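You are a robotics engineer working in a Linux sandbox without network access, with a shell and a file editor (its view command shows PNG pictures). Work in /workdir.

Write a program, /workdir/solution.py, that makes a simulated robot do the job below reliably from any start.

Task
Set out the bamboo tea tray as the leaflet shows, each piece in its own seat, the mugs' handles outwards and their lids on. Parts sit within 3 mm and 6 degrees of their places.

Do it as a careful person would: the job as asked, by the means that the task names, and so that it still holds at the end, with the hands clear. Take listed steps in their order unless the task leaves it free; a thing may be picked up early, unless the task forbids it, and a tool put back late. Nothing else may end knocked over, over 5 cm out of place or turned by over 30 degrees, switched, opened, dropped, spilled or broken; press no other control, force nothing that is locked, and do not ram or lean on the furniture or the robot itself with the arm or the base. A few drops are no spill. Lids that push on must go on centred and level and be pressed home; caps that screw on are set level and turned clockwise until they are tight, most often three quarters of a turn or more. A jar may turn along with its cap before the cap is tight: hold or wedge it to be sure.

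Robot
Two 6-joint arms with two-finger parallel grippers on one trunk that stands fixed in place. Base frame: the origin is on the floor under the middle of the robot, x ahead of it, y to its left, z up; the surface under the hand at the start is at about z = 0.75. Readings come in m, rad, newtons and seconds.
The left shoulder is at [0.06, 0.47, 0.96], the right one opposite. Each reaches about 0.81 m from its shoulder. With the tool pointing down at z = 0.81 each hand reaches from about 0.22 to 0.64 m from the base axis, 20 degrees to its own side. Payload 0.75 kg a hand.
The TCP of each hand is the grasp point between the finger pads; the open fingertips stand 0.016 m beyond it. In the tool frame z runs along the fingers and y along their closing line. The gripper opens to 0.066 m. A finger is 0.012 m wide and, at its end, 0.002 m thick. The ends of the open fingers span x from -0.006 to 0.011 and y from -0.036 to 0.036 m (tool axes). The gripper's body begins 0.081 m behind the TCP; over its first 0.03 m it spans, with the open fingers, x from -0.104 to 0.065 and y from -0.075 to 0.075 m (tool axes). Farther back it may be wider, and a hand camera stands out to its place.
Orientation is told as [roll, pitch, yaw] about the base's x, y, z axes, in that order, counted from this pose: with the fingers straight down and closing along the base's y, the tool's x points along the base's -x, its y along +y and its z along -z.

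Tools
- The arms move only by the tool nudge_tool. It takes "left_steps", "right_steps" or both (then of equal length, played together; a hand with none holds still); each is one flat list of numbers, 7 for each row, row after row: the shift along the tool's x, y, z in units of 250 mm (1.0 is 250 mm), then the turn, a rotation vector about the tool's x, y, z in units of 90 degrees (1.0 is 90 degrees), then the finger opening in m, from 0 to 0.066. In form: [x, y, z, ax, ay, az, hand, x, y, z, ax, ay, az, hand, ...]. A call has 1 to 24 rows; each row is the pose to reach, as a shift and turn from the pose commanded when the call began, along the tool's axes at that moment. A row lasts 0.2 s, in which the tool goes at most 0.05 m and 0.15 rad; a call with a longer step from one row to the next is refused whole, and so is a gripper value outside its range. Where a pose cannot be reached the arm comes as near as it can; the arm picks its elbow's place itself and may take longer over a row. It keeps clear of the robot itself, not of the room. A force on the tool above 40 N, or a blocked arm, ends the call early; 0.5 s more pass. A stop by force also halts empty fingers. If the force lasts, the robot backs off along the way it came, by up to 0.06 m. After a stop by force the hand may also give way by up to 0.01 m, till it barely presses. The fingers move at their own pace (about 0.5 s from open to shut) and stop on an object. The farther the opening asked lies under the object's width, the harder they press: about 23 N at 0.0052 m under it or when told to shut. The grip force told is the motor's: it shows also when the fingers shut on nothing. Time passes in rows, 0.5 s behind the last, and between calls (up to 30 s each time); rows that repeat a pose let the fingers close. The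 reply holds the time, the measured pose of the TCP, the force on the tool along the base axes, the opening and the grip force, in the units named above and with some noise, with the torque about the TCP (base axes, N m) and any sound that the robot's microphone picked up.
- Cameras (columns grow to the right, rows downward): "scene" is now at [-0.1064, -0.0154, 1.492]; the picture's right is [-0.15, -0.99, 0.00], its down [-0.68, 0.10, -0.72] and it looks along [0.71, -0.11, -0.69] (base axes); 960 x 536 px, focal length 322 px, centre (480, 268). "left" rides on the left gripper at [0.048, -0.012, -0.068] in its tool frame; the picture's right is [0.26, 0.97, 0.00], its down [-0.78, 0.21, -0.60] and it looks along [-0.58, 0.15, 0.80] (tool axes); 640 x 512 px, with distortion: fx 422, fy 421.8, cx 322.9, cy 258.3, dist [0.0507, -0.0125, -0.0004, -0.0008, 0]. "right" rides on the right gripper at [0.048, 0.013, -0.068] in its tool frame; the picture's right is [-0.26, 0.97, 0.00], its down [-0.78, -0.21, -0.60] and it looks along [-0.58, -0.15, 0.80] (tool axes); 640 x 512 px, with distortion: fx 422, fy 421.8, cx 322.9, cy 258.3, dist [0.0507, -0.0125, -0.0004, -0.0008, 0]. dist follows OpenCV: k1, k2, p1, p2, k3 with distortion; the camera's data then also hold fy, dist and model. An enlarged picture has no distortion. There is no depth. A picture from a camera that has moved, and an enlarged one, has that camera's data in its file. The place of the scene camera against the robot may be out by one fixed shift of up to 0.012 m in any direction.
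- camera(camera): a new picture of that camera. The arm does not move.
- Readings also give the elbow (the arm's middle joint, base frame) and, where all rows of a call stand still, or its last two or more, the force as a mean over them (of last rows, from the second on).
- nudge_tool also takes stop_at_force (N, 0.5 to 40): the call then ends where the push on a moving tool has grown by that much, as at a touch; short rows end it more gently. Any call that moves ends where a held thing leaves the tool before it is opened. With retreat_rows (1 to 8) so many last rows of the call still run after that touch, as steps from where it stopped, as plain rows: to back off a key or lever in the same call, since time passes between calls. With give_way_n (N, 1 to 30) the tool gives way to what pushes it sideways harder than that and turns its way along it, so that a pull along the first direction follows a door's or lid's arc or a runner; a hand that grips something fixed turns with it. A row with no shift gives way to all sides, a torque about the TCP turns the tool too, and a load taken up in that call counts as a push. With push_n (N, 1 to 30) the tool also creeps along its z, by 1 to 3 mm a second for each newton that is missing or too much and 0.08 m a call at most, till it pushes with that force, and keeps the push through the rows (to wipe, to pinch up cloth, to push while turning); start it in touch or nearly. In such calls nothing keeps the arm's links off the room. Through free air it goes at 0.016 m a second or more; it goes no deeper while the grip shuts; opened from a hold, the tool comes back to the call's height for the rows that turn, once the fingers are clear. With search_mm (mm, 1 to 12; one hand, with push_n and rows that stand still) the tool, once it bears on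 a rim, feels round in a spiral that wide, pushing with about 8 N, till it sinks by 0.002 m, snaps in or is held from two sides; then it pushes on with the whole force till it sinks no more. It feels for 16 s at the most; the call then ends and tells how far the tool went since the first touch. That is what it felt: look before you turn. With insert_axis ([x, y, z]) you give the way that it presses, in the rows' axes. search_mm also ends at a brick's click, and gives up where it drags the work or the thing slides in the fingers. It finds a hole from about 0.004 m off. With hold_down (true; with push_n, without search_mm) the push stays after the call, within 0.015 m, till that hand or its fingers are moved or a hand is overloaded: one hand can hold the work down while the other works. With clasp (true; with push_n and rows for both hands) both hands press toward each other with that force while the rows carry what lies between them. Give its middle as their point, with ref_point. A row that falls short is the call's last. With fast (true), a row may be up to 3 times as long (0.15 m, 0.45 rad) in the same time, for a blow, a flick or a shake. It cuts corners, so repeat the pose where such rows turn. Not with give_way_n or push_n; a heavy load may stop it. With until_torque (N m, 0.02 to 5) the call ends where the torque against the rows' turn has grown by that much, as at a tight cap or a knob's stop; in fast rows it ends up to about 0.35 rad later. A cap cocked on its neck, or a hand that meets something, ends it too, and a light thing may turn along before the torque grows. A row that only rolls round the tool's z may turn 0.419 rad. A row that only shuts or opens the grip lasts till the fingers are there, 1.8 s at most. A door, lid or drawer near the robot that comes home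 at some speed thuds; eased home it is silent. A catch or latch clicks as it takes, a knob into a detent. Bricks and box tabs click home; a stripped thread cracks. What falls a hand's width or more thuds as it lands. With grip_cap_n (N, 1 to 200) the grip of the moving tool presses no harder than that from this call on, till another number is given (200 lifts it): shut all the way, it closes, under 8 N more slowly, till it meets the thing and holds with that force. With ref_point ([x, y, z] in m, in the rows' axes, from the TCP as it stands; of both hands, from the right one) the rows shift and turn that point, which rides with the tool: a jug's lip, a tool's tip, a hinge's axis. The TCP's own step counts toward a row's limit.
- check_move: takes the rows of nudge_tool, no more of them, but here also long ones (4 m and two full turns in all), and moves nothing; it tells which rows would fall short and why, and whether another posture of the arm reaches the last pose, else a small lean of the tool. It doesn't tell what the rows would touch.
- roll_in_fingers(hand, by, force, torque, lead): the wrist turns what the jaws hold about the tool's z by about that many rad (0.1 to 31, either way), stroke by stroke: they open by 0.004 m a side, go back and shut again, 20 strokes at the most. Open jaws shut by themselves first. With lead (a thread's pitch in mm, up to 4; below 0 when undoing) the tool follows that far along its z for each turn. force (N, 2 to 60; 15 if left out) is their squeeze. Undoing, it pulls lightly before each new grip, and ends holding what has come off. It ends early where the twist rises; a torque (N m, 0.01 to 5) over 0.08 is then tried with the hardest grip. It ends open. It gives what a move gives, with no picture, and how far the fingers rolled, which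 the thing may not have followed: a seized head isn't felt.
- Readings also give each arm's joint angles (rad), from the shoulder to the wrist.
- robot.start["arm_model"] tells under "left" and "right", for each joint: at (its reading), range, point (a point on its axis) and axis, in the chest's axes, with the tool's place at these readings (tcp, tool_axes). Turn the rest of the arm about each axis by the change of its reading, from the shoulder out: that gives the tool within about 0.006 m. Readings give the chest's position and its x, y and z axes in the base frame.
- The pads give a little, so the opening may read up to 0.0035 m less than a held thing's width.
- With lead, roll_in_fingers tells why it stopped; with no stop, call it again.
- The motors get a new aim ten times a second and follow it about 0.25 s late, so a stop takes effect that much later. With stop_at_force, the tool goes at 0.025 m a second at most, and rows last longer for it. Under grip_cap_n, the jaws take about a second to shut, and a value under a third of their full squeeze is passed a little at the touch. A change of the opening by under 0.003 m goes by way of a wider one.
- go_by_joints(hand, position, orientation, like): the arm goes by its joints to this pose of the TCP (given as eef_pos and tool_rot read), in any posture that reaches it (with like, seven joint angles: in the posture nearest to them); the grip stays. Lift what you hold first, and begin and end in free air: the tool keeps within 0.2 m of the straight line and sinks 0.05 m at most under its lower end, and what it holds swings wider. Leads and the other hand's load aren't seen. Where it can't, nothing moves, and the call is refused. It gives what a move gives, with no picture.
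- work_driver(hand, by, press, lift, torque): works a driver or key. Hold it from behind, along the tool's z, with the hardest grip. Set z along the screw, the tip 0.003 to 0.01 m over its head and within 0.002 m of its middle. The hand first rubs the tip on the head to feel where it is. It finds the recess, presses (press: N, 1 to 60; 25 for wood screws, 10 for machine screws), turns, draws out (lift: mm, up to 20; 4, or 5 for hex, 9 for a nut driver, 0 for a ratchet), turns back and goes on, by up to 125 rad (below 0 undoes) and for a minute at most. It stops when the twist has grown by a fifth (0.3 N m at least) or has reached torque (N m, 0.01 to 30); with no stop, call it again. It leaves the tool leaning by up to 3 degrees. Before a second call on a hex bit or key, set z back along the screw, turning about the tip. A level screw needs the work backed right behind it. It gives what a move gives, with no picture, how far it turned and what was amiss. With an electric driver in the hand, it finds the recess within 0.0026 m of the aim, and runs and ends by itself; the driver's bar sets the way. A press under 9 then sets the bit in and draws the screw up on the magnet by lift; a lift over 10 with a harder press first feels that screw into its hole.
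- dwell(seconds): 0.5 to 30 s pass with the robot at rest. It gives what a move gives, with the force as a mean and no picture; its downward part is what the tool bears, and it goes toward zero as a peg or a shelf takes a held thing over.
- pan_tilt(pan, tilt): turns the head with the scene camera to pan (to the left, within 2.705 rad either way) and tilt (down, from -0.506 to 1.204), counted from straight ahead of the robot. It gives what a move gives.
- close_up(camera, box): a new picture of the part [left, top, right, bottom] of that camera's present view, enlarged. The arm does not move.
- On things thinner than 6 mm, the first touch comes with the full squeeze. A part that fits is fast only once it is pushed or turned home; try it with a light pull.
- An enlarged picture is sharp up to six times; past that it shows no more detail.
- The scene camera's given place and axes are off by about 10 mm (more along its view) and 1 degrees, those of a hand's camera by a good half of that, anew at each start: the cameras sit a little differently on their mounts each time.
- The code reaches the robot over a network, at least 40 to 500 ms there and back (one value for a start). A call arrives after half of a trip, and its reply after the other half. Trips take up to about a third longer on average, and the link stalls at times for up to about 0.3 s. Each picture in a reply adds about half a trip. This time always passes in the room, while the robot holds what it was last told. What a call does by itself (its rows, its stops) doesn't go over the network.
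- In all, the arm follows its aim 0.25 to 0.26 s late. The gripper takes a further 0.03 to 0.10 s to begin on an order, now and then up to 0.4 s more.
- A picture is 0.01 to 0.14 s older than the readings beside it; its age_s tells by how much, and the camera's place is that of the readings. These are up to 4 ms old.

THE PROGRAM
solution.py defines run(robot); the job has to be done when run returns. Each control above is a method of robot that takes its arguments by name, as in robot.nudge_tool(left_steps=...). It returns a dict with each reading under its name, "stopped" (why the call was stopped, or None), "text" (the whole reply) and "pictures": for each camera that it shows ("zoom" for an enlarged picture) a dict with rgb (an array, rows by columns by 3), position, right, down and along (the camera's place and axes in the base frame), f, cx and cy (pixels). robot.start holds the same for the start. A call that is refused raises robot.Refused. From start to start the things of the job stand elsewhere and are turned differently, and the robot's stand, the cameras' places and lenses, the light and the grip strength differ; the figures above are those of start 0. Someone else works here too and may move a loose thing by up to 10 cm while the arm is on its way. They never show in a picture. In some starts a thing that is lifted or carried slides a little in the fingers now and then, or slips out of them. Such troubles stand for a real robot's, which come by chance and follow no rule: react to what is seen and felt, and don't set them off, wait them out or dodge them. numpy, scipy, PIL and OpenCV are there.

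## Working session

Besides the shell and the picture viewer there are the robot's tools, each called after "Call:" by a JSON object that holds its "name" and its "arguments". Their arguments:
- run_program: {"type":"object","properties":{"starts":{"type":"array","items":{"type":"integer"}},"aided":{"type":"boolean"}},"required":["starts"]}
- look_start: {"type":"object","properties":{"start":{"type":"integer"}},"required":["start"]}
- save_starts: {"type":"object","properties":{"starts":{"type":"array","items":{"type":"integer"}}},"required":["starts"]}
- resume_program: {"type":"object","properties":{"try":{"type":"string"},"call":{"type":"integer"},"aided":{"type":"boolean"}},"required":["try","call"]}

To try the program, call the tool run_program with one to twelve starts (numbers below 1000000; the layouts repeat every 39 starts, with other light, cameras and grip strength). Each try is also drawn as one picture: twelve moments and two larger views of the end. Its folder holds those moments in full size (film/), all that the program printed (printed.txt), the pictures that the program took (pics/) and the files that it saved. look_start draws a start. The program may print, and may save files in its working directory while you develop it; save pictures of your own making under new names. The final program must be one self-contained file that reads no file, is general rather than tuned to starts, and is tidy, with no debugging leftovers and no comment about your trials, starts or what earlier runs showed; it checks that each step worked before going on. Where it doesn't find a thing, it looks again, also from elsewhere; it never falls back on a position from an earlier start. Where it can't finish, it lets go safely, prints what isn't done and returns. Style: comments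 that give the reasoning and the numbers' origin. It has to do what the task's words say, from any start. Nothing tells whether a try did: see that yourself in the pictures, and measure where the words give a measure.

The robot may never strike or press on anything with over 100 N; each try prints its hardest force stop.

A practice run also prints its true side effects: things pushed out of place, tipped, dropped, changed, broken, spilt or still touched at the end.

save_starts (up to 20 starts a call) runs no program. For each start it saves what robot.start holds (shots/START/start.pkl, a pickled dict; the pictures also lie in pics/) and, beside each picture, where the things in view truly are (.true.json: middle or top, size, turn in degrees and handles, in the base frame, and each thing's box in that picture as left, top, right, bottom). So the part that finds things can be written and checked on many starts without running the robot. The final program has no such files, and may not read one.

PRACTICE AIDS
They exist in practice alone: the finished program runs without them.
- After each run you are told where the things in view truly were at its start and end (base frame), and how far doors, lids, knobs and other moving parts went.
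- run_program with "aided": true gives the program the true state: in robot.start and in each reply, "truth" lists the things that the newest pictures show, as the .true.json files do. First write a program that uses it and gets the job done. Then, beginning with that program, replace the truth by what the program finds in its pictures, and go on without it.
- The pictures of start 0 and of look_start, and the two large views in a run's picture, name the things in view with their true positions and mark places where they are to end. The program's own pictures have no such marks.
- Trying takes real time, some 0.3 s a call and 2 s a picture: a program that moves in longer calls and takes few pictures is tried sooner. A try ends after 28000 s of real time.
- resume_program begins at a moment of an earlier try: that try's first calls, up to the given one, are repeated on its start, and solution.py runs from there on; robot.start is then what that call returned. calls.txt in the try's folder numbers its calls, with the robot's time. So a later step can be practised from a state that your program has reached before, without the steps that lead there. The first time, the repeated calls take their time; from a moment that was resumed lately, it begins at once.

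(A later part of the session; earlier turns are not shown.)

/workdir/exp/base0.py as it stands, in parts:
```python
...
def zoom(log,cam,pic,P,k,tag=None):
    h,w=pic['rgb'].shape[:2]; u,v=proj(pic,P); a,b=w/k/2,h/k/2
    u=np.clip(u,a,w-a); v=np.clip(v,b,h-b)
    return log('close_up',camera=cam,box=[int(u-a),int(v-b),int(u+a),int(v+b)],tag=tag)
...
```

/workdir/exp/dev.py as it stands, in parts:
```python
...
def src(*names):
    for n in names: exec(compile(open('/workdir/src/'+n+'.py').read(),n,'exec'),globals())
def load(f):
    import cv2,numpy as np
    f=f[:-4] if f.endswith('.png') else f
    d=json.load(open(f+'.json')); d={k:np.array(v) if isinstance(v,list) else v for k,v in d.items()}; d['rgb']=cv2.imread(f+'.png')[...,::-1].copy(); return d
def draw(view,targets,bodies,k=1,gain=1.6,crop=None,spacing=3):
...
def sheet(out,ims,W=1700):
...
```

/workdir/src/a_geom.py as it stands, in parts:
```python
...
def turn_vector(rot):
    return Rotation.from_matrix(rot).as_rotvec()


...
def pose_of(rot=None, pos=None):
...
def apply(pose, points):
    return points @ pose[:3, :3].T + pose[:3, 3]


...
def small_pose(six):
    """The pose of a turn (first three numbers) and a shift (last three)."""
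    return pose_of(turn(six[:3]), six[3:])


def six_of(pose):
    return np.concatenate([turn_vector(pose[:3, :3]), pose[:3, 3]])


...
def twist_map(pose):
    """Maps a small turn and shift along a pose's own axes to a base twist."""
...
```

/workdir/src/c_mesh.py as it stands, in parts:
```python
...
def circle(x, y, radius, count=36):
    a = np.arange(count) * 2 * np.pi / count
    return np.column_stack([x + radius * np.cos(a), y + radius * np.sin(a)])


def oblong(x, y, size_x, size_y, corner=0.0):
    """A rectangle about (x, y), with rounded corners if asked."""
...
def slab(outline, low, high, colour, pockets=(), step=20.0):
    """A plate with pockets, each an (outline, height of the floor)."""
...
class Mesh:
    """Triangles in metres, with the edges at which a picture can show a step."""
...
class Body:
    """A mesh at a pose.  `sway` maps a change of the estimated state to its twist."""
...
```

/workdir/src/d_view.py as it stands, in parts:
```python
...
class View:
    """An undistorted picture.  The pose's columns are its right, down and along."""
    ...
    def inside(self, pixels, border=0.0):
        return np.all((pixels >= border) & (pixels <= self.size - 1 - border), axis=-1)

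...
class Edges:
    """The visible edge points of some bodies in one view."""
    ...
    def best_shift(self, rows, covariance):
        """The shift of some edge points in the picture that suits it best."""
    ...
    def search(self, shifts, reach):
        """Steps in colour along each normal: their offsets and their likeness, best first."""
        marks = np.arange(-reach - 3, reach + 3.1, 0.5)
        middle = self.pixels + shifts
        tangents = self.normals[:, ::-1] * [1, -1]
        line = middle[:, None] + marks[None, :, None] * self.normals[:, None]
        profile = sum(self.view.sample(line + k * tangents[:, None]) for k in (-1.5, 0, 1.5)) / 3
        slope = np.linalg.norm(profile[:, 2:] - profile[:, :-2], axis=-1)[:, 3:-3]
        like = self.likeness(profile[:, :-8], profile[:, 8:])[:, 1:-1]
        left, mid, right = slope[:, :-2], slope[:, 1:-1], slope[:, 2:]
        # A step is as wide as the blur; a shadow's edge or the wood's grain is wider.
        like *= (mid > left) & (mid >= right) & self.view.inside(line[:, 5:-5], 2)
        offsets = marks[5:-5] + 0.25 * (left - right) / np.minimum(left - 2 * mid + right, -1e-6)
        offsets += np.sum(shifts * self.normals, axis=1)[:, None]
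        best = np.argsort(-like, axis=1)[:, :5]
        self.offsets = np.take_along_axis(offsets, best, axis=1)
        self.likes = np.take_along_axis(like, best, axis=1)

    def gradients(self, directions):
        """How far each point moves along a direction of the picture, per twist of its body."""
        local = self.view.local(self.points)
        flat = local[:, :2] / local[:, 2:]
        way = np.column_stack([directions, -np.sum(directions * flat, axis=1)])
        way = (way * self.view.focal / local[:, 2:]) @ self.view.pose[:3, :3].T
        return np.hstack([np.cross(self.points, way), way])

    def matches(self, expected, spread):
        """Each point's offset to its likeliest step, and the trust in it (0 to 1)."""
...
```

```bash
cd /workdir; cat > exp/shapes0.py <<'E'
COUNTER=(64,56,42); BAMBOO=(128,103,60); MAT=(74,100,114); MAHOGANY=(100,52,34); WALNUT=(95,55,33); CHINA=(170,166,155); STEEL=(115,113,108)
D=dict(th=18,tc=12,mx=-65,my=95,mr=33.8,mz=11,ox=72,oy=0,osx=43.5,osy=155.5,oz=10,k1=90,k2=32,ky=-125,kr=16,kz=10,bx=66,by=128,bsx=83,bsy=69,bc=5,hx=25,hy=19,hr=7,
  s0=-113,s1=-35,s2=11.5,sy=24,sw=15,sn=8.5,sz=13,
  Rx=-15,Ry=-317,Rsx=310,Rsy=240,Rc=12,Lx=-10,Ly=317,Lsx=320,Lsy=240,
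  rx=-130,ry=-317,rsx=30,rsy=186,rh=28,rc=5,rp=50,rr=7,dx=-55,dy1=-227,dy2=-277,dsx=46,dsy=14,dh=20,dc=2,dix=35,diy=5,
  p1=115,p2=15,p3=-145,psx=22,psy=24,ph=14,p1s=28,p1h=14,p0=-45)
def tray_p(D):
    g=type('g',(),D)
    P=[(circle(g.mx,s*g.my,g.mr),g.mz) for s in (1,-1)]+[(oblong(g.ox,g.oy,g.osx,g.osy),g.oz)]+[(circle(x,g.ky,g.kr,28),g.kz) for x in (g.k1,g.k2)]
    for s in (1,-1):
        P.append((np.array([(g.s0,-g.sn),(g.s1,-g.sn),(g.s1,-g.sw),(g.s2,-g.sw),(g.s2,g.sw),(g.s1,g.sw),(g.s1,g.sn),(g.s0,g.sn)])+[0,s*g.sy],g.sz))
    return slab(oblong(0,0,240,340,g.tc),0,g.th,BAMBOO,P,19.3)+slab(oblong(g.bx,g.by,g.bsx,g.bsy,g.bc),g.th,40,BAMBOO,[(circle(g.bx+a*g.hx,g.by+b*g.hy,g.hr,20),19) for a in (1,-1) for b in (1,-1)],19.3)
def mats_p(D):
    g=type('g',(),D)
    p=slab(oblong(g.Rx,g.Ry,g.Rsx,g.Rsy,g.Rc),0,8,MAT,step=500)+slab(oblong(g.Lx,g.Ly,g.Lsx,g.Lsy,g.Rc),0,8,MAT,step=500)
    p+=slab(oblong(g.rx,g.ry,g.rsx,g.rsy,g.rc),8,g.rh,MAT,[(circle(g.rx,g.ry+k*g.rp,g.rr,20),9) for k in (-1.5,-.5,.5,1.5)],19.3)
    for y in (g.dy1,g.dy2): p+=slab(oblong(g.dx,y,g.dsx,g.dsy,g.dc),8,g.dh,MAT,[(oblong(g.dx,y,g.dix,g.diy),9)],9.3)
    for x,sx,h in ((g.p1,g.p1s,g.p1h),(g.p2,g.psx,g.ph),(g.p0,g.p1s,g.p1h),(g.p3,g.psx,g.ph)): p+=slab(oblong(x,g.Ly,sx,g.psy,1),8,h,MAT,step=500)
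    return p
E
cat > exp/ba.py <<'E'
from scipy.spatial import cKDTree
def shape_derivs(fn,D,keys):
    m=Mesh(fn(D)); out=np.zeros((len(m.points),3,len(keys))); h=0.03
    for k,key in enumerate(keys):
        pts=np.vstack([p for p,_ in fn(dict(D,**{key:D[key]+h}))])*MM
        d,i=cKDTree(pts).query(m.points); dv=(pts[i]-m.points)/(h*MM); dv[d>4*h*MM]=0; out[:,:,k]=dv
    return m,out
class Prob:
    """poses: dict name->[pose, sigma6 (own axes)]; views: list (view, posekey, offset pose); bodies: list (name, fn or mesh, posekey, group)"""
    def __init__(s,D,keys): s.D=D; s.D0=dict(D); s.keys=keys; s.poses={}; s.views=[]; s.bodies=[]
    def pose(s,k,T,sig): s.poses[k]=[T.copy(),np.array(sig,float),T.copy()]
    def step(s,reach,spread,coarse=0,freeze=False,verbose=True,dsig=3.0):
        names=list(s.poses); n=6*len(names)+len(s.keys); ix={k:6*i for i,k in enumerate(names)}; cache={}; B=[]
        for name,fn,pk,grp in s.bodies:
            if fn not in cache: cache[fn]=(fn,None) if isinstance(fn,Mesh) else (Mesh(fn(s.D)),None) if freeze else shape_derivs(fn,s.D,s.keys)
            b=Body(name,cache[fn][0],s.poses[pk][0],veil=name.startswith('veil')); b.dv=cache[fn][1]; b.pk=pk; b.grp=grp; B.append(b)
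        s.B=B; items=[]
        for v,pk,off,grp in s.views:
            v.pose=s.poses[pk][0]@off; bs=[b for b in B if b.grp in grp]; tg=[b for b in bs if not b.veil and not b.name.startswith('_')]; v.bs=bs; v.tg=tg
            e=Edges(v,tg,bs,4,700)
            if len(e)<5: continue
            sh=np.zeros((len(e),2))
            if coarse:
                if coarse>0: sh[:]=e.best_shift(np.arange(len(e)),np.eye(2)*coarse**2)[0]
                else:
                    for k in range(len(tg)):
                        r=np.flatnonzero(e.target==k)
                        if len(r)>10: sh[r]=e.best_shift(r,np.eye(2)*coarse**2)[0]
            e.search(sh,reach); G=e.gradients(e.normals); A=np.zeros((len(e),n)); A[:,ix[pk]:ix[pk]+6]-=G@twist_map(s.poses[pk][0])
            for k,b in enumerate(tg):
                r=np.flatnonzero(e.target==k); A[r,ix[b.pk]:ix[b.pk]+6]+=G[r]@twist_map(b.pose)
                if b.dv is not None and len(r):
                    ed=b.mesh.edges[e.index[r]]; p=apply(inv(b.pose),e.points[r]); a,c=b.mesh.points[ed[:,0]],b.mesh.points[ed[:,1]]
                    t=(np.linalg.norm(p-a,axis=1)/np.linalg.norm(c-a,axis=1))[:,None,None]
                    A[r,6*len(names):]=np.einsum('ni,nik->nk',G[r,3:]@b.pose[:3,:3],b.dv[ed[:,0]]*(1-t)+b.dv[ed[:,1]]*t)*MM
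            items.append((e,A,np.sum(sh*e.normals,1)))
        sig=np.concatenate([s.poses[k][1] for k in names]+[np.full(len(s.keys),dsig)]); x0=np.concatenate([six_of(inv(s.poses[k][2])@s.poses[k][0]) for k in names]+[[s.D[k]-s.D0[k] for k in s.keys]])
        dx=None
        for sp in np.geomspace(max(spread,reach/2),spread,7):
            H=np.diag(1/sig**2); g=-x0/sig**2; st=[]
            for e,A,ex in items:
                ex=ex if dx is None else A@dx
                o,w=e.matches(ex,sp); H=H+A.T@(A*w[:,None])/sp**2*0.3; g=g+A.T@(w*o)/sp**2*0.3; st.append((len(w),np.mean(w>0.35),np.sqrt(np.sum(w*(o-ex)**2)/(w.sum()+1e-9))))
            dx=np.linalg.solve(H,g)
        for k in names: s.poses[k][0]=s.poses[k][0]@small_pose(dx[ix[k]:ix[k]+6])
        for k,d in zip(s.keys,dx[6*len(names):]): s.D[k]=s.D[k]+float(d)
        s.sd=dict(zip(s.keys,np.sqrt(np.diag(np.linalg.inv(H)))[6*len(names):]))
        for v,pk,off,grp in s.views: v.pose=s.poses[pk][0]@off
        for b in B: b.pose=s.poses[b.pk][0]
        if verbose: print(' '.join('%d/%.2f/%.2f'%x for x in st))
    def show(s): print(' '.join('%s=%.2f(%.2f)'%(k,s.D[k],s.sd[k]) for k in s.keys))
E
cat > exp/fit_tray.py <<'E'
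exec(open('/workdir/exp/dev.py').read()); src('a_geom','c_mesh','d_view'); exec(open('exp/shapes0.py').read()); exec(open('exp/ba.py').read())
np.set_printoptions(precision=2,suppress=True,linewidth=170)
P=Prob(D,list(D))
for st,run,c,fs in [(0,'002_start0',(0.54,0.005),['005','006','007']),(2,'004_start2',(0.44,-0.045),None),(9,'004_start9',(0.44,-0.045),None),(18,'004_start18',(0.44,0.005),None)]:
    d=f'runs/{run}/pics/'; F=[d+f+'_zoom' for f in fs] if fs else [f for i,f in enumerate(sorted(glob.glob(d+'*zoom.png'))[:7]) if i!=2]
    P.pose(f't{st}',pose_of(None,[*c,0.75]),[1e-6]*6); P.bodies+=[('tray',tray_p,f't{st}',st),('mats',mats_p,f't{st}',st)]
    for f in F:
        v=View(load(f),'scene'); P.pose(f'c{st}',v.told,[.02,.02,.02,.01,.01,.015]); P.views.append((v,f'c{st}',np.eye(4),[st]))
t=time.time()
P.step(14,3,25,True); P.step(8,2,0,True); P.step(10,2); P.step(8,1.5); P.step(5,1); P.step(4,0.8); P.show(); print(time.time()-t)
for k,(T,_,T0) in P.poses.items():
    if k[0]=='c': x=six_of(inv(T0)@T); print(k,x[:3]/DEG,x[3:]/MM)
pickle.dump(D,open('tmp/D.pkl','wb'))
sheet('tmp/a.png',[cv2.resize(draw(v,v.tg,v.bs),None,fx=.87,fy=.87,interpolation=cv2.INTER_AREA) for v,*_ in [P.views[i] for i in (0,1,2,3,6,8)]])
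E
python3 exp/fit_tray.py
```

```text
969/0.75/2.26 935/0.70/2.14 1056/0.69/2.45 806/0.67/2.55 932/0.67/2.30 694/0.68/2.12 635/0.78/1.93 645/0.51/2.58 532/0.50/2.81 823/0.78/2.17 999/0.66/2.60 871/0.67/2.43 807/0.68/2.55 833/0.61/2.57 813/0.55/2.52 833/0.70/2.23 963/0.64/2.14 854/0.73/2.07 731/0.68/2.14 827/0.51/2.58 819/0.65/2.87
974/0.76/1.56 890/0.70/1.60 1099/0.64/1.62 791/0.63/1.82 964/0.66/1.56 678/0.68/1.45 640/0.78/1.32 651/0.47/1.98 483/0.47/1.74 795/0.73/1.51 1000/0.63/1.69 830/0.63/1.71 735/0.71/1.67 905/0.49/1.78 870/0.42/1.58 802/0.75/1.51 1006/0.65/1.56 884/0.71/1.54 657/0.74/1.42 964/0.42/1.59 793/0.61/1.83
968/0.86/1.05 892/0.87/1.08 1096/0.79/1.21 789/0.85/0.96 966/0.91/0.96 680/0.86/0.86 640/0.90/1.04 647/0.66/1.04 477/0.71/0.84 797/0.89/1.02 1007/0.88/0.95 826/0.83/0.88 734/0.91/1.02 907/0.80/1.22 885/0.66/1.30 804/0.93/0.89 1011/0.91/0.93 884/0.92/0.89 653/0.94/0.91 968/0.63/1.12 797/0.79/1.00
947/0.89/0.78 859/0.87/0.77 1097/0.78/0.79 802/0.87/0.71 928/0.93/0.74 658/0.85/0.69 602/0.95/0.71 656/0.74/0.65 579/0.77/0.53 815/0.88/0.74 973/0.87/0.69 767/0.84/0.65 700/0.92/0.71 884/0.77/0.71 818/0.76/0.84 814/0.93/0.66 983/0.92/0.73 837/0.90/0.72 607/0.95/0.72 931/0.75/0.70 757/0.81/0.80
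953/0.83/0.58 859/0.83/0.58 1084/0.77/0.59 805/0.83/0.55 912/0.89/0.57 656/0.81/0.52 593/0.90/0.61 658/0.72/0.46 577/0.76/0.42 814/0.86/0.51 974/0.84/0.55 758/0.79/0.53 693/0.90/0.57 896/0.76/0.47 800/0.74/0.66 810/0.90/0.54 968/0.87/0.57 830/0.86/0.56 607/0.91/0.59 937/0.73/0.52 755/0.79/0.66
948/0.82/0.48 864/0.80/0.53 1090/0.74/0.49 804/0.82/0.48 933/0.85/0.49 666/0.79/0.45 603/0.87/0.48 651/0.71/0.41 574/0.76/0.37 812/0.82/0.46 992/0.81/0.48 782/0.78/0.43 702/0.87/0.49 892/0.73/0.41 798/0.74/0.59 820/0.86/0.50 1001/0.83/0.49 850/0.83/0.46 614/0.87/0.51 941/0.72/0.46 754/0.77/0.62
th=16.43(0.09) tc=11.29(0.17) mx=-64.11(0.07) my=96.00(0.05) mr=32.91(0.04) mz=7.00(0.16) ox=73.24(0.08) oy=-2.58(0.09) osx=41.05(0.13) osy=153.11(0.19) oz=8.52(0.19) k1=88.07(0.11) k2=30.00(0.09) ky=-127.91(0.07) kr=15.17(0.05) kz=5.86(0.19) bx=69.84(0.09) by=127.18(0.05) bsx=85.23(0.14) bsy=70.13(0.12) bc=5.15(0.36) hx=25.08(0.09) hy=19.03(0.08) hr=6.81(0.06) s0=-114.90(0.17) s1=-32.73(0.17) s2=13.87(0.17) sy=24.00(0.03) sw=15.23(0.05) sn=8.23(0.03) sz=7.49(0.29) Rx=-20.38(0.08) Ry=-317.28(0.07) Rsx=310.62(0.12) Rsy=234.81(0.08) Rc=10.12(0.19) Lx=-5.15(0.10) Ly=320.41(0.08) Lsx=340.33(0.14) Lsy=241.04(0.11) rx=-139.74(0.14) ry=-313.66(0.13) rsx=27.01(0.22) rsy=182.26(0.32) rh=36.57(0.14) rc=4.13(0.44) rp=49.72(0.09) rr=7.47(0.08) dx=-57.69(0.18) dy1=-224.85(0.09) dy2=-274.97(0.11) dsx=47.53(0.52) dsy=9.91(0.12) dh=21.80(0.19) dc=0.08(0.18) dix=36.09(0.35) diy=4.14(0.08) p1=117.91(0.28) p2=19.78(0.27) p3=-142.57(0.27) psx=20.49(0.49) psy=29.34(0.13) ph=14.04(0.14) p1s=27.97(0.45) p1h=13.84(0.15) p0=-42.69(0.25)
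21.156230926513672
c0 [0.24 0.31 0.14] [ 4.55  8.74 -2.06]
c2 [-0.14  0.09  1.04] [-0.   -7.11 -2.02]
c9 [0.49 0.44 1.67] [  8.63   2.44 -15.11]
c18 [-0.91 -0.28 -0.57] [11.87  4.54 -7.16]
```

View /workdir/tmp/a.png

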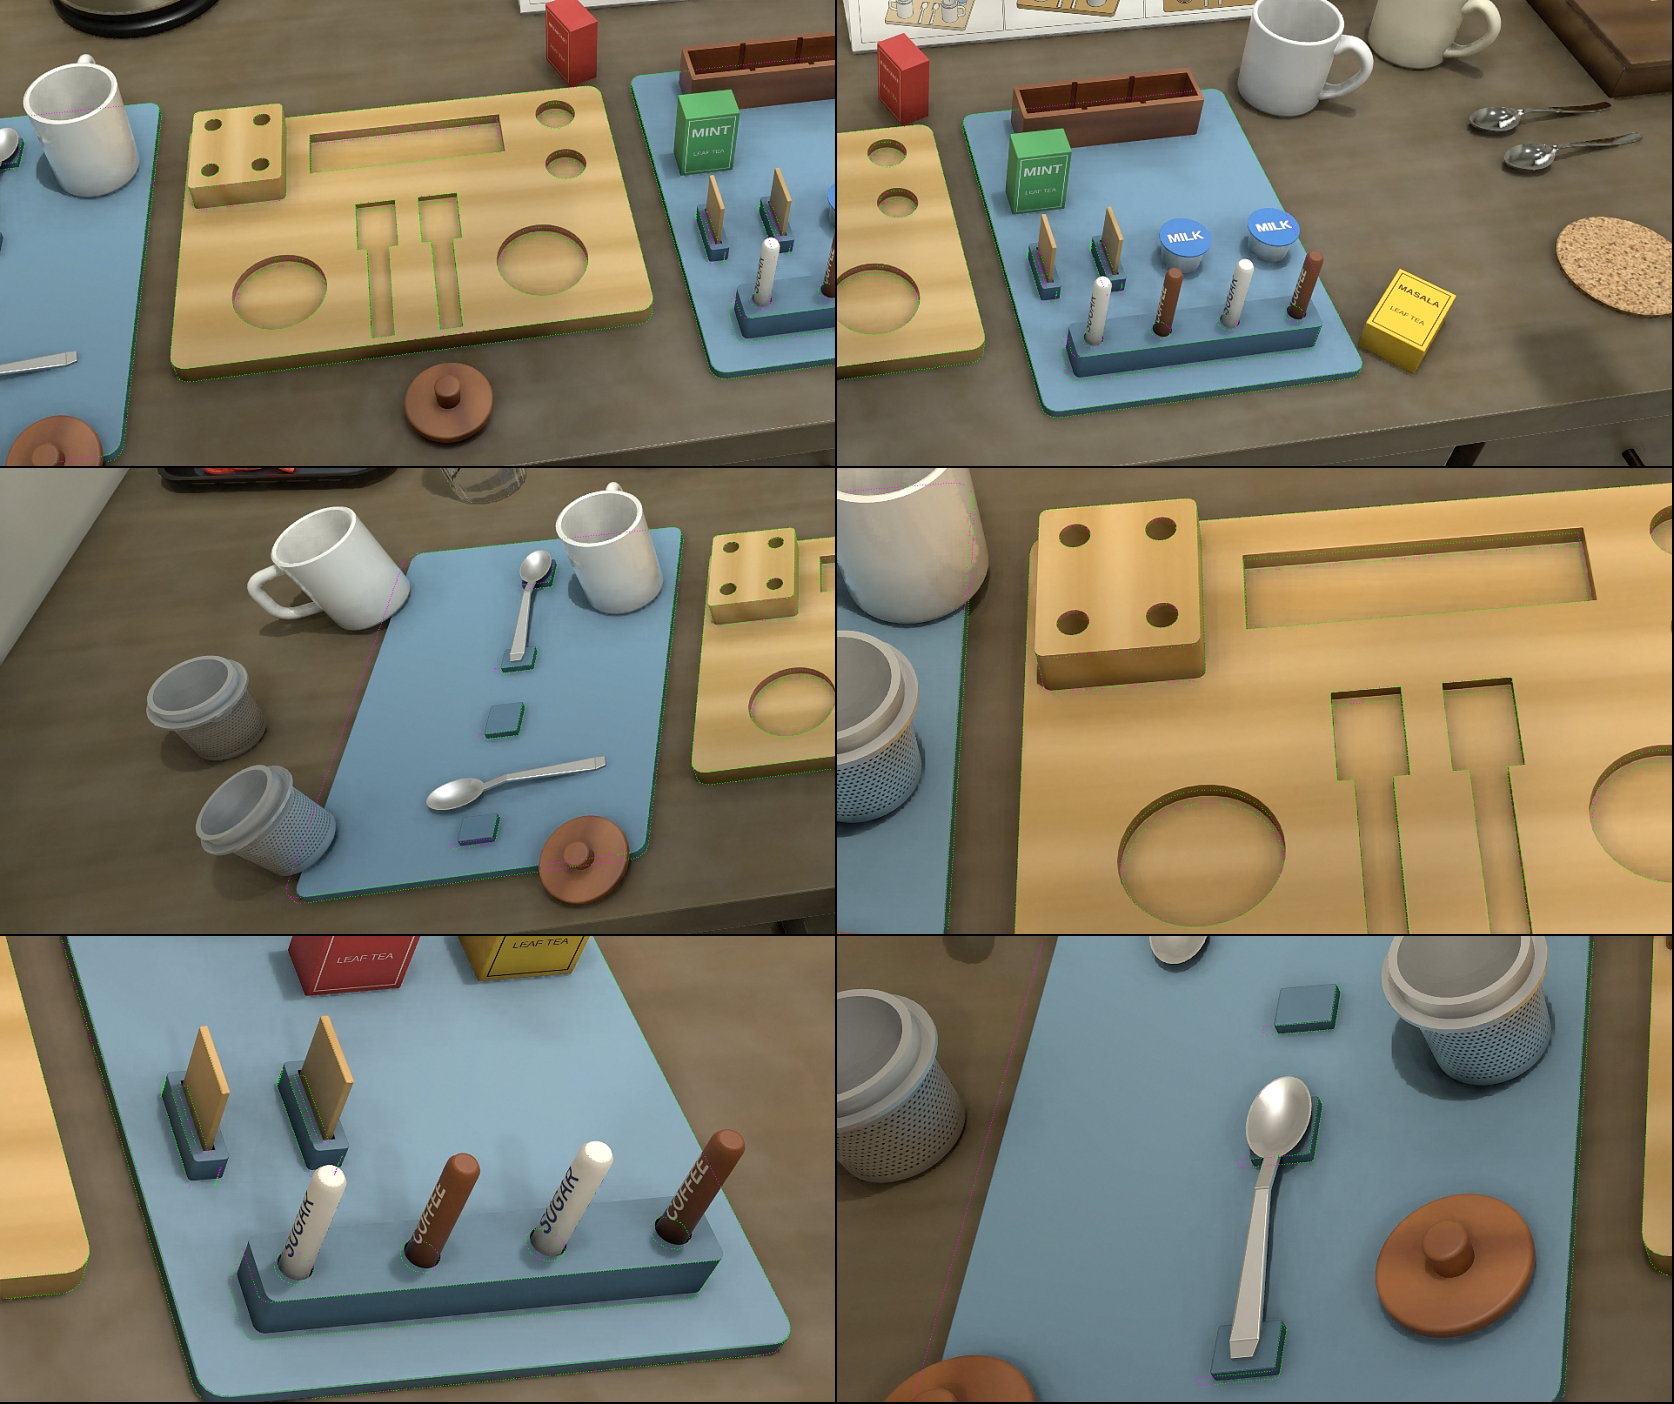

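```bash
cd /workdir; python3 - <<'E'
s=open('src/d_view.py').read()
s=s.replace("""        # A step is as wide as the blur; a shadow's edge or the wood's grain is wider.
        like *= (mid > left) & (mid >= right) & self.view.inside(line[:, 5:-5], 2)
""","""        like *= (mid > left) & (mid >= right) & self.view.inside(line[:, 5:-5], 2)
        # Sharpening draws a faint false step on both sides of each strong one.
        like *= np.minimum(1.6 * mid / (cv2.dilate(mid, np.ones((1, 15))) + 1e-6), 1) ** 3
""")
open('src/d_view.py','w').write(s)
E
cat > exp/fit_tray.py <<'E'
exec(open('/workdir/exp/dev.py').read()); src('a_geom','c_mesh','d_view'); exec(open('exp/shapes0.py').read()); exec(open('exp/ba.py').read())
np.set_printoptions(precision=2,suppress=True,linewidth=170)
D.update(th=16,tc=12,mx=-64,my=96,mr=33,mz=8,ox=74,oy=-2.5,osx=43.5,osy=155,oz=8,k1=88,k2=30,ky=-128,kr=15.5,kz=8,bx=70,by=127,bsx=85,bsy=70,s0=-115,s1=-33,s2=14,sz=11,Rx=-20,Rsx=310,Rsy=234,Lx=-5,Ly=317,Lsx=340,Lsy=234,rx=-135,ry=-317,rsx=28,rsy=180,rh=30,dx=-55,dsy=16,dsx=46,dh=20,dc=2,dix=36,diy=5.5,p1=118,p2=19,p3=-141,p0=-42,psx=20,psy=24)
P=Prob(D,list(D)); H=[]
for st,run,c,fs in [(0,'002_start0',(0.54,0.005),['005','006','007']),(2,'004_start2',(0.44,-0.045),None),(9,'004_start9',(0.44,-0.045),None),(18,'004_start18',(0.44,0.005),None)]:
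    d=f'runs/{run}/pics/'; F=[d+f+'_zoom' for f in fs] if fs else [f for i,f in enumerate(sorted(glob.glob(d+'*zoom.png'))[:7]) if i!=2]
    P.pose(f't{st}',pose_of(None,[*c,0.75]),[1e-6]*6); P.bodies+=[('tray',tray_p,f't{st}',st),('mats',mats_p,f't{st}',st)]
    for f in F:
        v=View(load(f),'scene'); P.pose(f'c{st}',v.told,[.02,.02,.02,.01,.01,.015]); P.views.append((v,f'c{st}',np.eye(4),[st]))
    H+=[(f,st) for f in sorted(glob.glob(d+'*_right.png')+glob.glob(d+'*_left.png')) if '000_' not in f]
t=time.time(); k=dict(verbose=False)
P.step(14,3,25,True,**k); P.step(8,2,0,True,**k);P.step(5,1,0,True,**k); P.step(6,1.5,**k); P.step(5,1,**k); P.step(4,0.8); P.show(); print(time.time()-t)
pickle.dump((D,{k:v[0] for k,v in P.poses.items()}),open('tmp/D.pkl','wb'))
tm,mm=Mesh(tray_p(D)),Mesh(mats_p(D)); ims=[]; out={}
for f,st in H:
    Q=Prob(D,[]); v=View(load(f),'hand'); Q.pose('t',P.poses[f't{st}'][0],[1e-6]*6); Q.bodies=[('tray',tm,'t',0),('mats',mm,'t',0)]
    Q.pose('c',v.told,[.06]*3+[.008]*3); Q.views=[(v,'c',np.eye(4),[0])]
    for a in [(14,4,25),(12,3,0),(8,2,0),(6,1.2,0),(4,0.8,0)]: Q.step(*a,freeze=True,verbose=False)
    e=Edges(v,v.tg,v.bs); e.search(np.zeros((len(e),2)),3); w=e.matches(np.zeros(len(e)),1.0)[1]
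    print(st,os.path.basename(f),'%.2f'%np.mean(w>.35),'rot',turn_vector(v.pose[:3,:3]@v.told[:3,:3].T)/DEG,'own',six_of(inv(v.told)@v.pose)[:3]/DEG,'pos',(v.pose[:3,3]-v.told[:3,3])/MM)
    out[f]=v.pose
    if st==2: ims.append(cv2.resize(draw(v,v.tg,v.bs,1,spacing=2),None,fx=.52,fy=.52,interpolation=cv2.INTER_AREA))
pickle.dump(out,open('tmp/H.pkl','wb')); sheet('tmp/a.png',ims[:25])
E
python3 exp/fit_tray.py
```

```text
968/0.79/0.28 877/0.82/0.29 1089/0.81/0.38 811/0.75/0.36 969/0.85/0.37 688/0.71/0.37 628/0.89/0.39 656/0.81/0.30 575/0.89/0.27 814/0.80/0.30 1023/0.81/0.32 807/0.73/0.34 728/0.87/0.36 901/0.76/0.28 807/0.81/0.45 817/0.81/0.33 1009/0.82/0.34 876/0.76/0.37 640/0.85/0.40 945/0.75/0.30 753/0.81/0.54
th=15.69(0.08) tc=11.83(0.16) mx=-62.18(0.06) my=96.02(0.04) mr=33.95(0.03) mz=2.33(0.16) ox=74.87(0.08) oy=-2.63(0.09) osx=43.66(0.14) osy=153.18(0.18) oz=6.16(0.19) k1=89.86(0.11) k2=31.89(0.09) ky=-128.06(0.06) kr=16.42(0.05) kz=1.24(0.20) bx=69.88(0.08) by=127.04(0.06) bsx=83.79(0.12) bsy=69.96(0.12) bc=4.11(0.38) hx=25.01(0.08) hy=19.01(0.08) hr=6.83(0.06) s0=-114.32(0.17) s1=-32.20(0.15) s2=13.94(0.16) sy=24.04(0.03) sw=15.25(0.05) sn=8.27(0.03) sz=11.23(0.28) Rx=-20.64(0.08) Ry=-316.85(0.07) Rsx=309.79(0.12) Rsy=234.52(0.08) Rc=10.11(0.18) Lx=-5.32(0.10) Ly=316.89(0.07) Lsx=339.44(0.13) Lsy=234.51(0.08) rx=-135.25(0.14) ry=-317.07(0.12) rsx=29.91(0.23) rsy=179.98(0.26) rh=31.83(0.14) rc=4.01(0.37) rp=50.03(0.08) rr=6.81(0.07) dx=-55.17(0.13) dy1=-226.88(0.08) dy2=-276.95(0.09) dsx=45.53(0.26) dsy=14.42(0.12) dh=21.74(0.13) dc=1.85(0.30) dix=35.91(0.21) diy=9.08(0.12) p1=117.59(0.27) p2=19.46(0.23) p3=-140.77(0.22) psx=20.05(0.41) psy=22.87(0.10) ph=14.01(0.14) p1s=28.08(0.44) p1h=13.84(0.16) p0=-42.61(0.24)
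16.19532608985901
2 015_right.png 0.61 rot [-0.2   0.82  2.09] own [ 0.7   0.92 -1.93] pos [ 6.46 -0.56  2.77]
2 017_right.png 0.68 rot [-0.16  1.11  2.09] own [ 1.01  1.53 -1.51] pos [4.34 3.34 2.44]
2 019_right.png 0.75 rot [-0.19  1.11  2.07] own [ 0.67  1.93 -1.17] pos [0.76 4.67 1.76]
2 023_right.png 0.66 rot [-0.9   0.43  1.7 ] own [ 0.65  0.89 -1.63] pos [6.19 2.36 4.18]
2 025_right.png 0.65 rot [-0.13  1.07  2.1 ] own [ 1.    1.51 -1.51] pos [4.14 3.14 2.24]
2 028_right.png 0.57 rot [-0.28  0.47  2.28] own [ 0.78  1.95 -1.03] pos [2.36 5.35 3.18]
2 032_right.png 0.63 rot [-0.01  1.15  2.13] own [ 1.02  1.63 -1.45] pos [4.2  3.12 2.61]
2 035_right.png 0.58 rot [-0.17  1.07  2.11] own [ 1.03  1.47 -1.54] pos [3.93 3.59 2.63]
2 037_right.png 0.49 rot [0.53 1.21 2.3 ] own [ 0.86  2.15 -1.3 ] pos [4.44 1.87 2.08]
2 039_right.png 0.39 rot [ 1.21 -3.67  0.28] own [-3.84 -0.22 -0.47] pos [-3.77  0.68 -0.08]
2 042_right.png 0.71 rot [-0.15  1.13  2.08] own [ 1.08  1.5  -1.5 ] pos [4.15 3.28 2.42]
2 044_right.png 0.55 rot [-1.45 -1.66  0.83] own [-1.99 -0.37 -1.21] pos [5.66 3.69 6.99]
2 046_right.png 0.63 rot [0.35 1.27 2.19] own [ 0.48  2.29 -1.04] pos [2.25 4.14 0.11]
2 049_right.png 0.62 rot [-0.18  1.03  2.  ] own [ 0.97  0.95 -1.81] pos [6.27 2.61 1.98]
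2 051_right.png 0.75 rot [-0.24  1.22  2.04] own [ 0.77  1.99 -1.07] pos [0.98 5.91 1.74]
2 053_right.png 0.66 rot [0.03 1.1  2.06] own [ 1.08  1.32 -1.6 ] pos [6.02 2.39 2.13]
2 060_left.png 0.64 rot [-2.13  0.94 -1.8 ] own [-0.27 -2.93  0.11] pos [1.07 6.41 9.66]
2 062_left.png 0.67 rot [-2.37  1.02 -1.79] own [-1.7  -2.61  0.41] pos [3.68 5.56 7.8 ]
2 065_left.png 0.58 rot [-0.92  0.74 -1.55] own [ 0.76 -1.79  0.03] pos [-3.58  5.97  9.03]
2 070_left.png 0.42 rot [-1.84 -0.35 -1.32] own [-1.43 -1.79 -0.09] pos [3.86 7.4  4.87]
2 072_left.png 0.73 rot [-1.1  -1.15 -1.37] own [-0.86 -1.89  0.34] pos [ 3.63  1.47 -2.23]
2 075_left.png 0.37 rot [-1.9  -3.25 -0.69] own [-3.41  0.84  1.52] pos [-8.19 -1.65 -3.84]
2 077_left.png 0.63 rot [-1.68  0.29 -1.34] own [ 0.66 -2.05  0.21] pos [-2.2   3.49  9.4 ]
2 080_left.png 0.58 rot [-2.18  0.33 -1.22] own [-1.59 -1.95  0.16] pos [1.41 5.14 7.35]
2 082_left.png 0.60 rot [-1.76  0.22 -1.  ] own [ 0.65 -1.93 -0.16] pos [-3.83  2.02  9.6 ]
2 085_left.png 0.53 rot [-1.93 -0.37 -0.93] own [-1.79 -1.21  0.29] pos [0.05 2.62 5.8 ]
2 087_left.png 0.52 rot [-1.74  0.18 -1.12] own [ 0.6  -1.99 -0.06] pos [-3.26  3.51  9.3 ]
2 090_left.png 0.61 rot [-2.07  0.06 -0.97] own [-1.65 -1.58  0.09] pos [0.67 4.51 6.62]
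9 014_right.png 0.59 rot [1.19 3.9  0.13] own [ 4.07  0.25 -0.09] pos [ 9.08 -6.71  6.33]
9 017_right.png 0.70 rot [ 2.22  3.68 -1.04] own [2.09 2.54 2.95] pos [ 6.45 -3.6   5.17]
9 019_right.png 0.77 rot [ 3.24  3.45 -0.96] own [-1.5   3.18  3.31] pos [ 3.17 -2.97  2.39]
9 022_right.png 0.66 rot [ 0.28  2.92 -2.4 ] own [ 2.69 -1.82  1.95] pos [ 8.71 -8.3   4.36]
9 025_right.png 0.71 rot [ 2.68  3.4  -0.68] own [1.95 2.74 2.81] pos [ 7.91 -5.56  5.34]
9 028_right.png 0.61 rot [ 2.15  1.89 -2.75] own [-0.57 -0.79  3.85] pos [ 6.86 -4.6   4.92]
9 032_right.png 0.61 rot [ 2.35  3.37 -1.18] own [2.05 2.2  3.04] pos [ 7.79 -5.04  5.49]
9 034_right.png 0.52 rot [ 1.71  3.25 -1.14] own [2.22 1.72 2.63] pos [ 6.98 -3.58  6.5 ]
9 036_right.png 0.25 rot [ 1.3  -2.6  -1.75] own [-2.9  -0.98  1.47] pos [ 2.59 -2.57  7.25]
9 038_right.png 0.33 rot [0.03 3.95 0.59] own [3.56 1.74 0.5 ] pos [ 6.62 -0.05  9.01]
9 041_right.png 0.73 rot [ 2.34  3.37 -1.17] own [2.06 2.19 3.02] pos [ 7.75 -5.03  5.79]
9 043_right.png 0.55 rot [ 1.65 -1.91 -3.3 ] own [-1.35 -0.18  3.93] pos [11.56  7.37 -1.25]
9 045_right.png 0.48 rot [4.15 1.56 0.54] own [-2.49  3.3   1.69] pos [18.55 -5.75  7.6 ]
9 048_right.png 0.64 rot [ 2.43  2.19 -2.58] own [2.43 0.38 3.36] pos [ 5.57 -2.53  5.36]
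9 050_right.png 0.74 rot [ 3.64  1.91 -2.65] own [-2.55  1.15  4.01] pos [-0.   -0.47  0.81]
9 052_right.png 0.67 rot [ 3.04  2.21 -2.21] own [1.94 1.33 3.67] pos [ 3.3  -0.43  4.35]
9 058_left.png 0.63 rot [-3.29  2.59  0.74] own [ 0.61 -2.93 -3.02] pos [ 4.82 -0.29 -2.48]
9 060_left.png 0.66 rot [-3.72  2.37  0.84] own [-2.39 -2.62 -2.76] pos [ 1.83 -3.89 -4.87]
9 064_left.png 0.64 rot [-2.34  2.65  1.49] own [ 2.26 -0.1  -3.1 ] pos [7.92 1.96 1.  ]
9 068_left.png 0.41 rot [-2.75  1.6   2.72] own [-1.14  0.58 -3.98] pos [ 4.45 -0.37  3.89]
9 070_left.png 0.51 rot [-3.59  0.09  1.83] own [ 1.02 -1.82 -3.45] pos [ 6.62  3.36 -3.62]
9 073_left.png 0.73 rot [-4.11 -0.48  1.71] own [-3.66 -0.58 -2.52] pos [ 2.19 -3.56 -7.33]
9 075_left.png 0.60 rot [-3.3   0.89  2.43] own [ 1.75 -1.04 -3.67] pos [5.34 0.17 1.06]
9 077_left.png 0.66 rot [-3.73 -0.41  2.35] own [-3.34 -0.12 -2.91] pos [ 1.35 -5.53 -6.7 ]
9 080_left.png 0.85 rot [-3.17  0.83  2.6 ] own [ 1.66 -0.82 -3.75] pos [ 4.8   0.94 -2.72]
9 082_left.png 0.76 rot [-3.48 -0.22  2.67] own [-3.01  0.06 -3.2 ] pos [ 0.84 -7.37 -6.4 ]
9 084_left.png 0.66 rot [-3.18  1.31  2.5 ] own [ 2.09 -0.71 -3.64] pos [ 5.29  2.49 -1.89]
9 087_left.png 0.75 rot [-3.54  0.44  2.68] own [-2.69 -0.42 -3.54] pos [ 0.32 -6.75 -6.1 ]
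18 014_right.png 0.60 rot [ 3.93  1.4  -0.3 ] own [2.36 2.61 2.26] pos [-6.38  3.24  2.05]
18 017_right.png 0.66 rot [ 4.07  0.92 -1.24] own [-1.22  2.58  3.29] pos [-6.15  4.21 -0.79]
18 019_right.png 0.69 rot [ 4.14  0.42 -1.31] own [-3.58  1.06  2.25] pos [-5.29  2.55 -3.05]
18 022_right.png 0.46 rot [ 2.01  1.56 -2.19] own [ 1.16 -0.67  3.08] pos [-7.07 11.4   2.33]
18 025_right.png 0.62 rot [ 4.24  0.59 -0.92] own [-1.25  2.77  3.15] pos [-5.44  1.87 -1.21]
18 028_right.png 0.32 rot [ 3.02 -0.41 -1.22] own [-2.59  0.13  2.02] pos [-0.08  1.86  2.51]
18 032_right.png 0.52 rot [ 4.1   0.74 -1.29] own [-1.06  2.51  3.4 ] pos [-5.19  3.3  -0.7 ]
18 034_right.png 0.36 rot [ 2.92  1.23 -0.72] own [-0.12  2.14  2.44] pos [-0.7   5.34  1.68]
18 036_right.png 0.25 rot [0.53 3.1  1.19] own [2.57 2.17 0.05] pos [-4.01 10.5   4.21]
18 039_right.png 0.29 rot [1.19 2.51 1.3 ] own [1.76 2.51 0.18] pos [-4.96  9.02  3.66]
18 041_right.png 0.67 rot [ 4.15  0.79 -1.26] own [-1.03  2.59  3.42] pos [-5.3   3.06 -0.75]
18 043_right.png 0.59 rot [ 4.08 -0.8  -1.57] own [0.28 2.52 3.65] pos [-1.07 -0.72  0.53]
18 046_right.png 0.80 rot [ 3.42 -2.02 -2.02] own [-4.01 -0.86  1.75] pos [-5.29 -0.67 -4.45]
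18 048_right.png 0.41 rot [ 0.47  0.69 -1.34] own [ 0.77 -0.43  1.32] pos [-0.33  9.02 11.34]
18 050_right.png 0.71 rot [ 3.41 -0.98 -2.48] own [-3.55 -0.95  2.3 ] pos [-5.12  3.31 -3.3 ]
18 053_right.png 0.65 rot [ 3.21 -0.7  -2.34] own [-0.95  1.17  3.74] pos [-6.87  8.28  0.78]
18 058_left.png 0.66 rot [-0.8   3.28  2.26] own [ 3.43  1.34 -1.71] pos [5.49 8.64 1.84]
18 060_left.png 0.68 rot [-1.05  2.99  3.22] own [ 2.12 -0.2  -3.99] pos [ 6.78  4.86 -0.26]
18 062_left.png 0.59 rot [-1.44  2.55  3.18] own [-0.27 -0.64 -4.27] pos [ 5.83  2.44 -2.79]
18 066_left.png 0.56 rot [-1.1   3.09  3.96] own [ 2.65  2.64 -3.53] pos [ 7.39  7.78 -0.2 ]
18 068_left.png 0.65 rot [-1.41  2.99  2.85] own [ 2.14 -0.4  -3.78] pos [ 7.56  6.05 -0.23]
18 071_left.png 0.51 rot [-1.57  2.84  4.12] own [ 0.36  1.91 -4.87] pos [ 8.05  2.87 -0.61]
18 074_left.png 0.56 rot [-2.12  1.7   3.88] own [ 2.25  0.8  -4.09] pos [ 3.82  4.21 -1.19]
18 076_left.png 0.51 rot [-2.41  0.44  3.77] own [-1.76  0.8  -4.06] pos [ 1.39  0.42 -3.57]
18 078_left.png 0.80 rot [-0.11  0.48  3.73] own [ 0.5   2.22 -3.  ] pos [ 1.17 -3.71  1.49]
18 081_left.png 0.43 rot [-1.74 -0.15  4.03] own [-1.56  1.69 -3.75] pos [ 2.18 -3.2  -2.29]
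18 083_left.png 0.74 rot [-2.    1.84  4.25] own [ 2.33  1.29 -4.28] pos [ 2.07  1.97 -0.87]
18 085_left.png 0.69 rot [-2.12  0.42  4.5 ] own [-1.55  1.39 -4.53] pos [ 2.67 -2.82 -3.77]
18 088_left.png 0.69 rot [-0.84  2.64  4.4 ] own [ 2.83  2.49 -3.59] pos [ 3.21  5.31 -0.05]
18 090_left.png 0.67 rot [-1.27  1.85  4.45] own [-0.    0.73 -4.93] pos [ 2.9  -0.17 -3.34]
```

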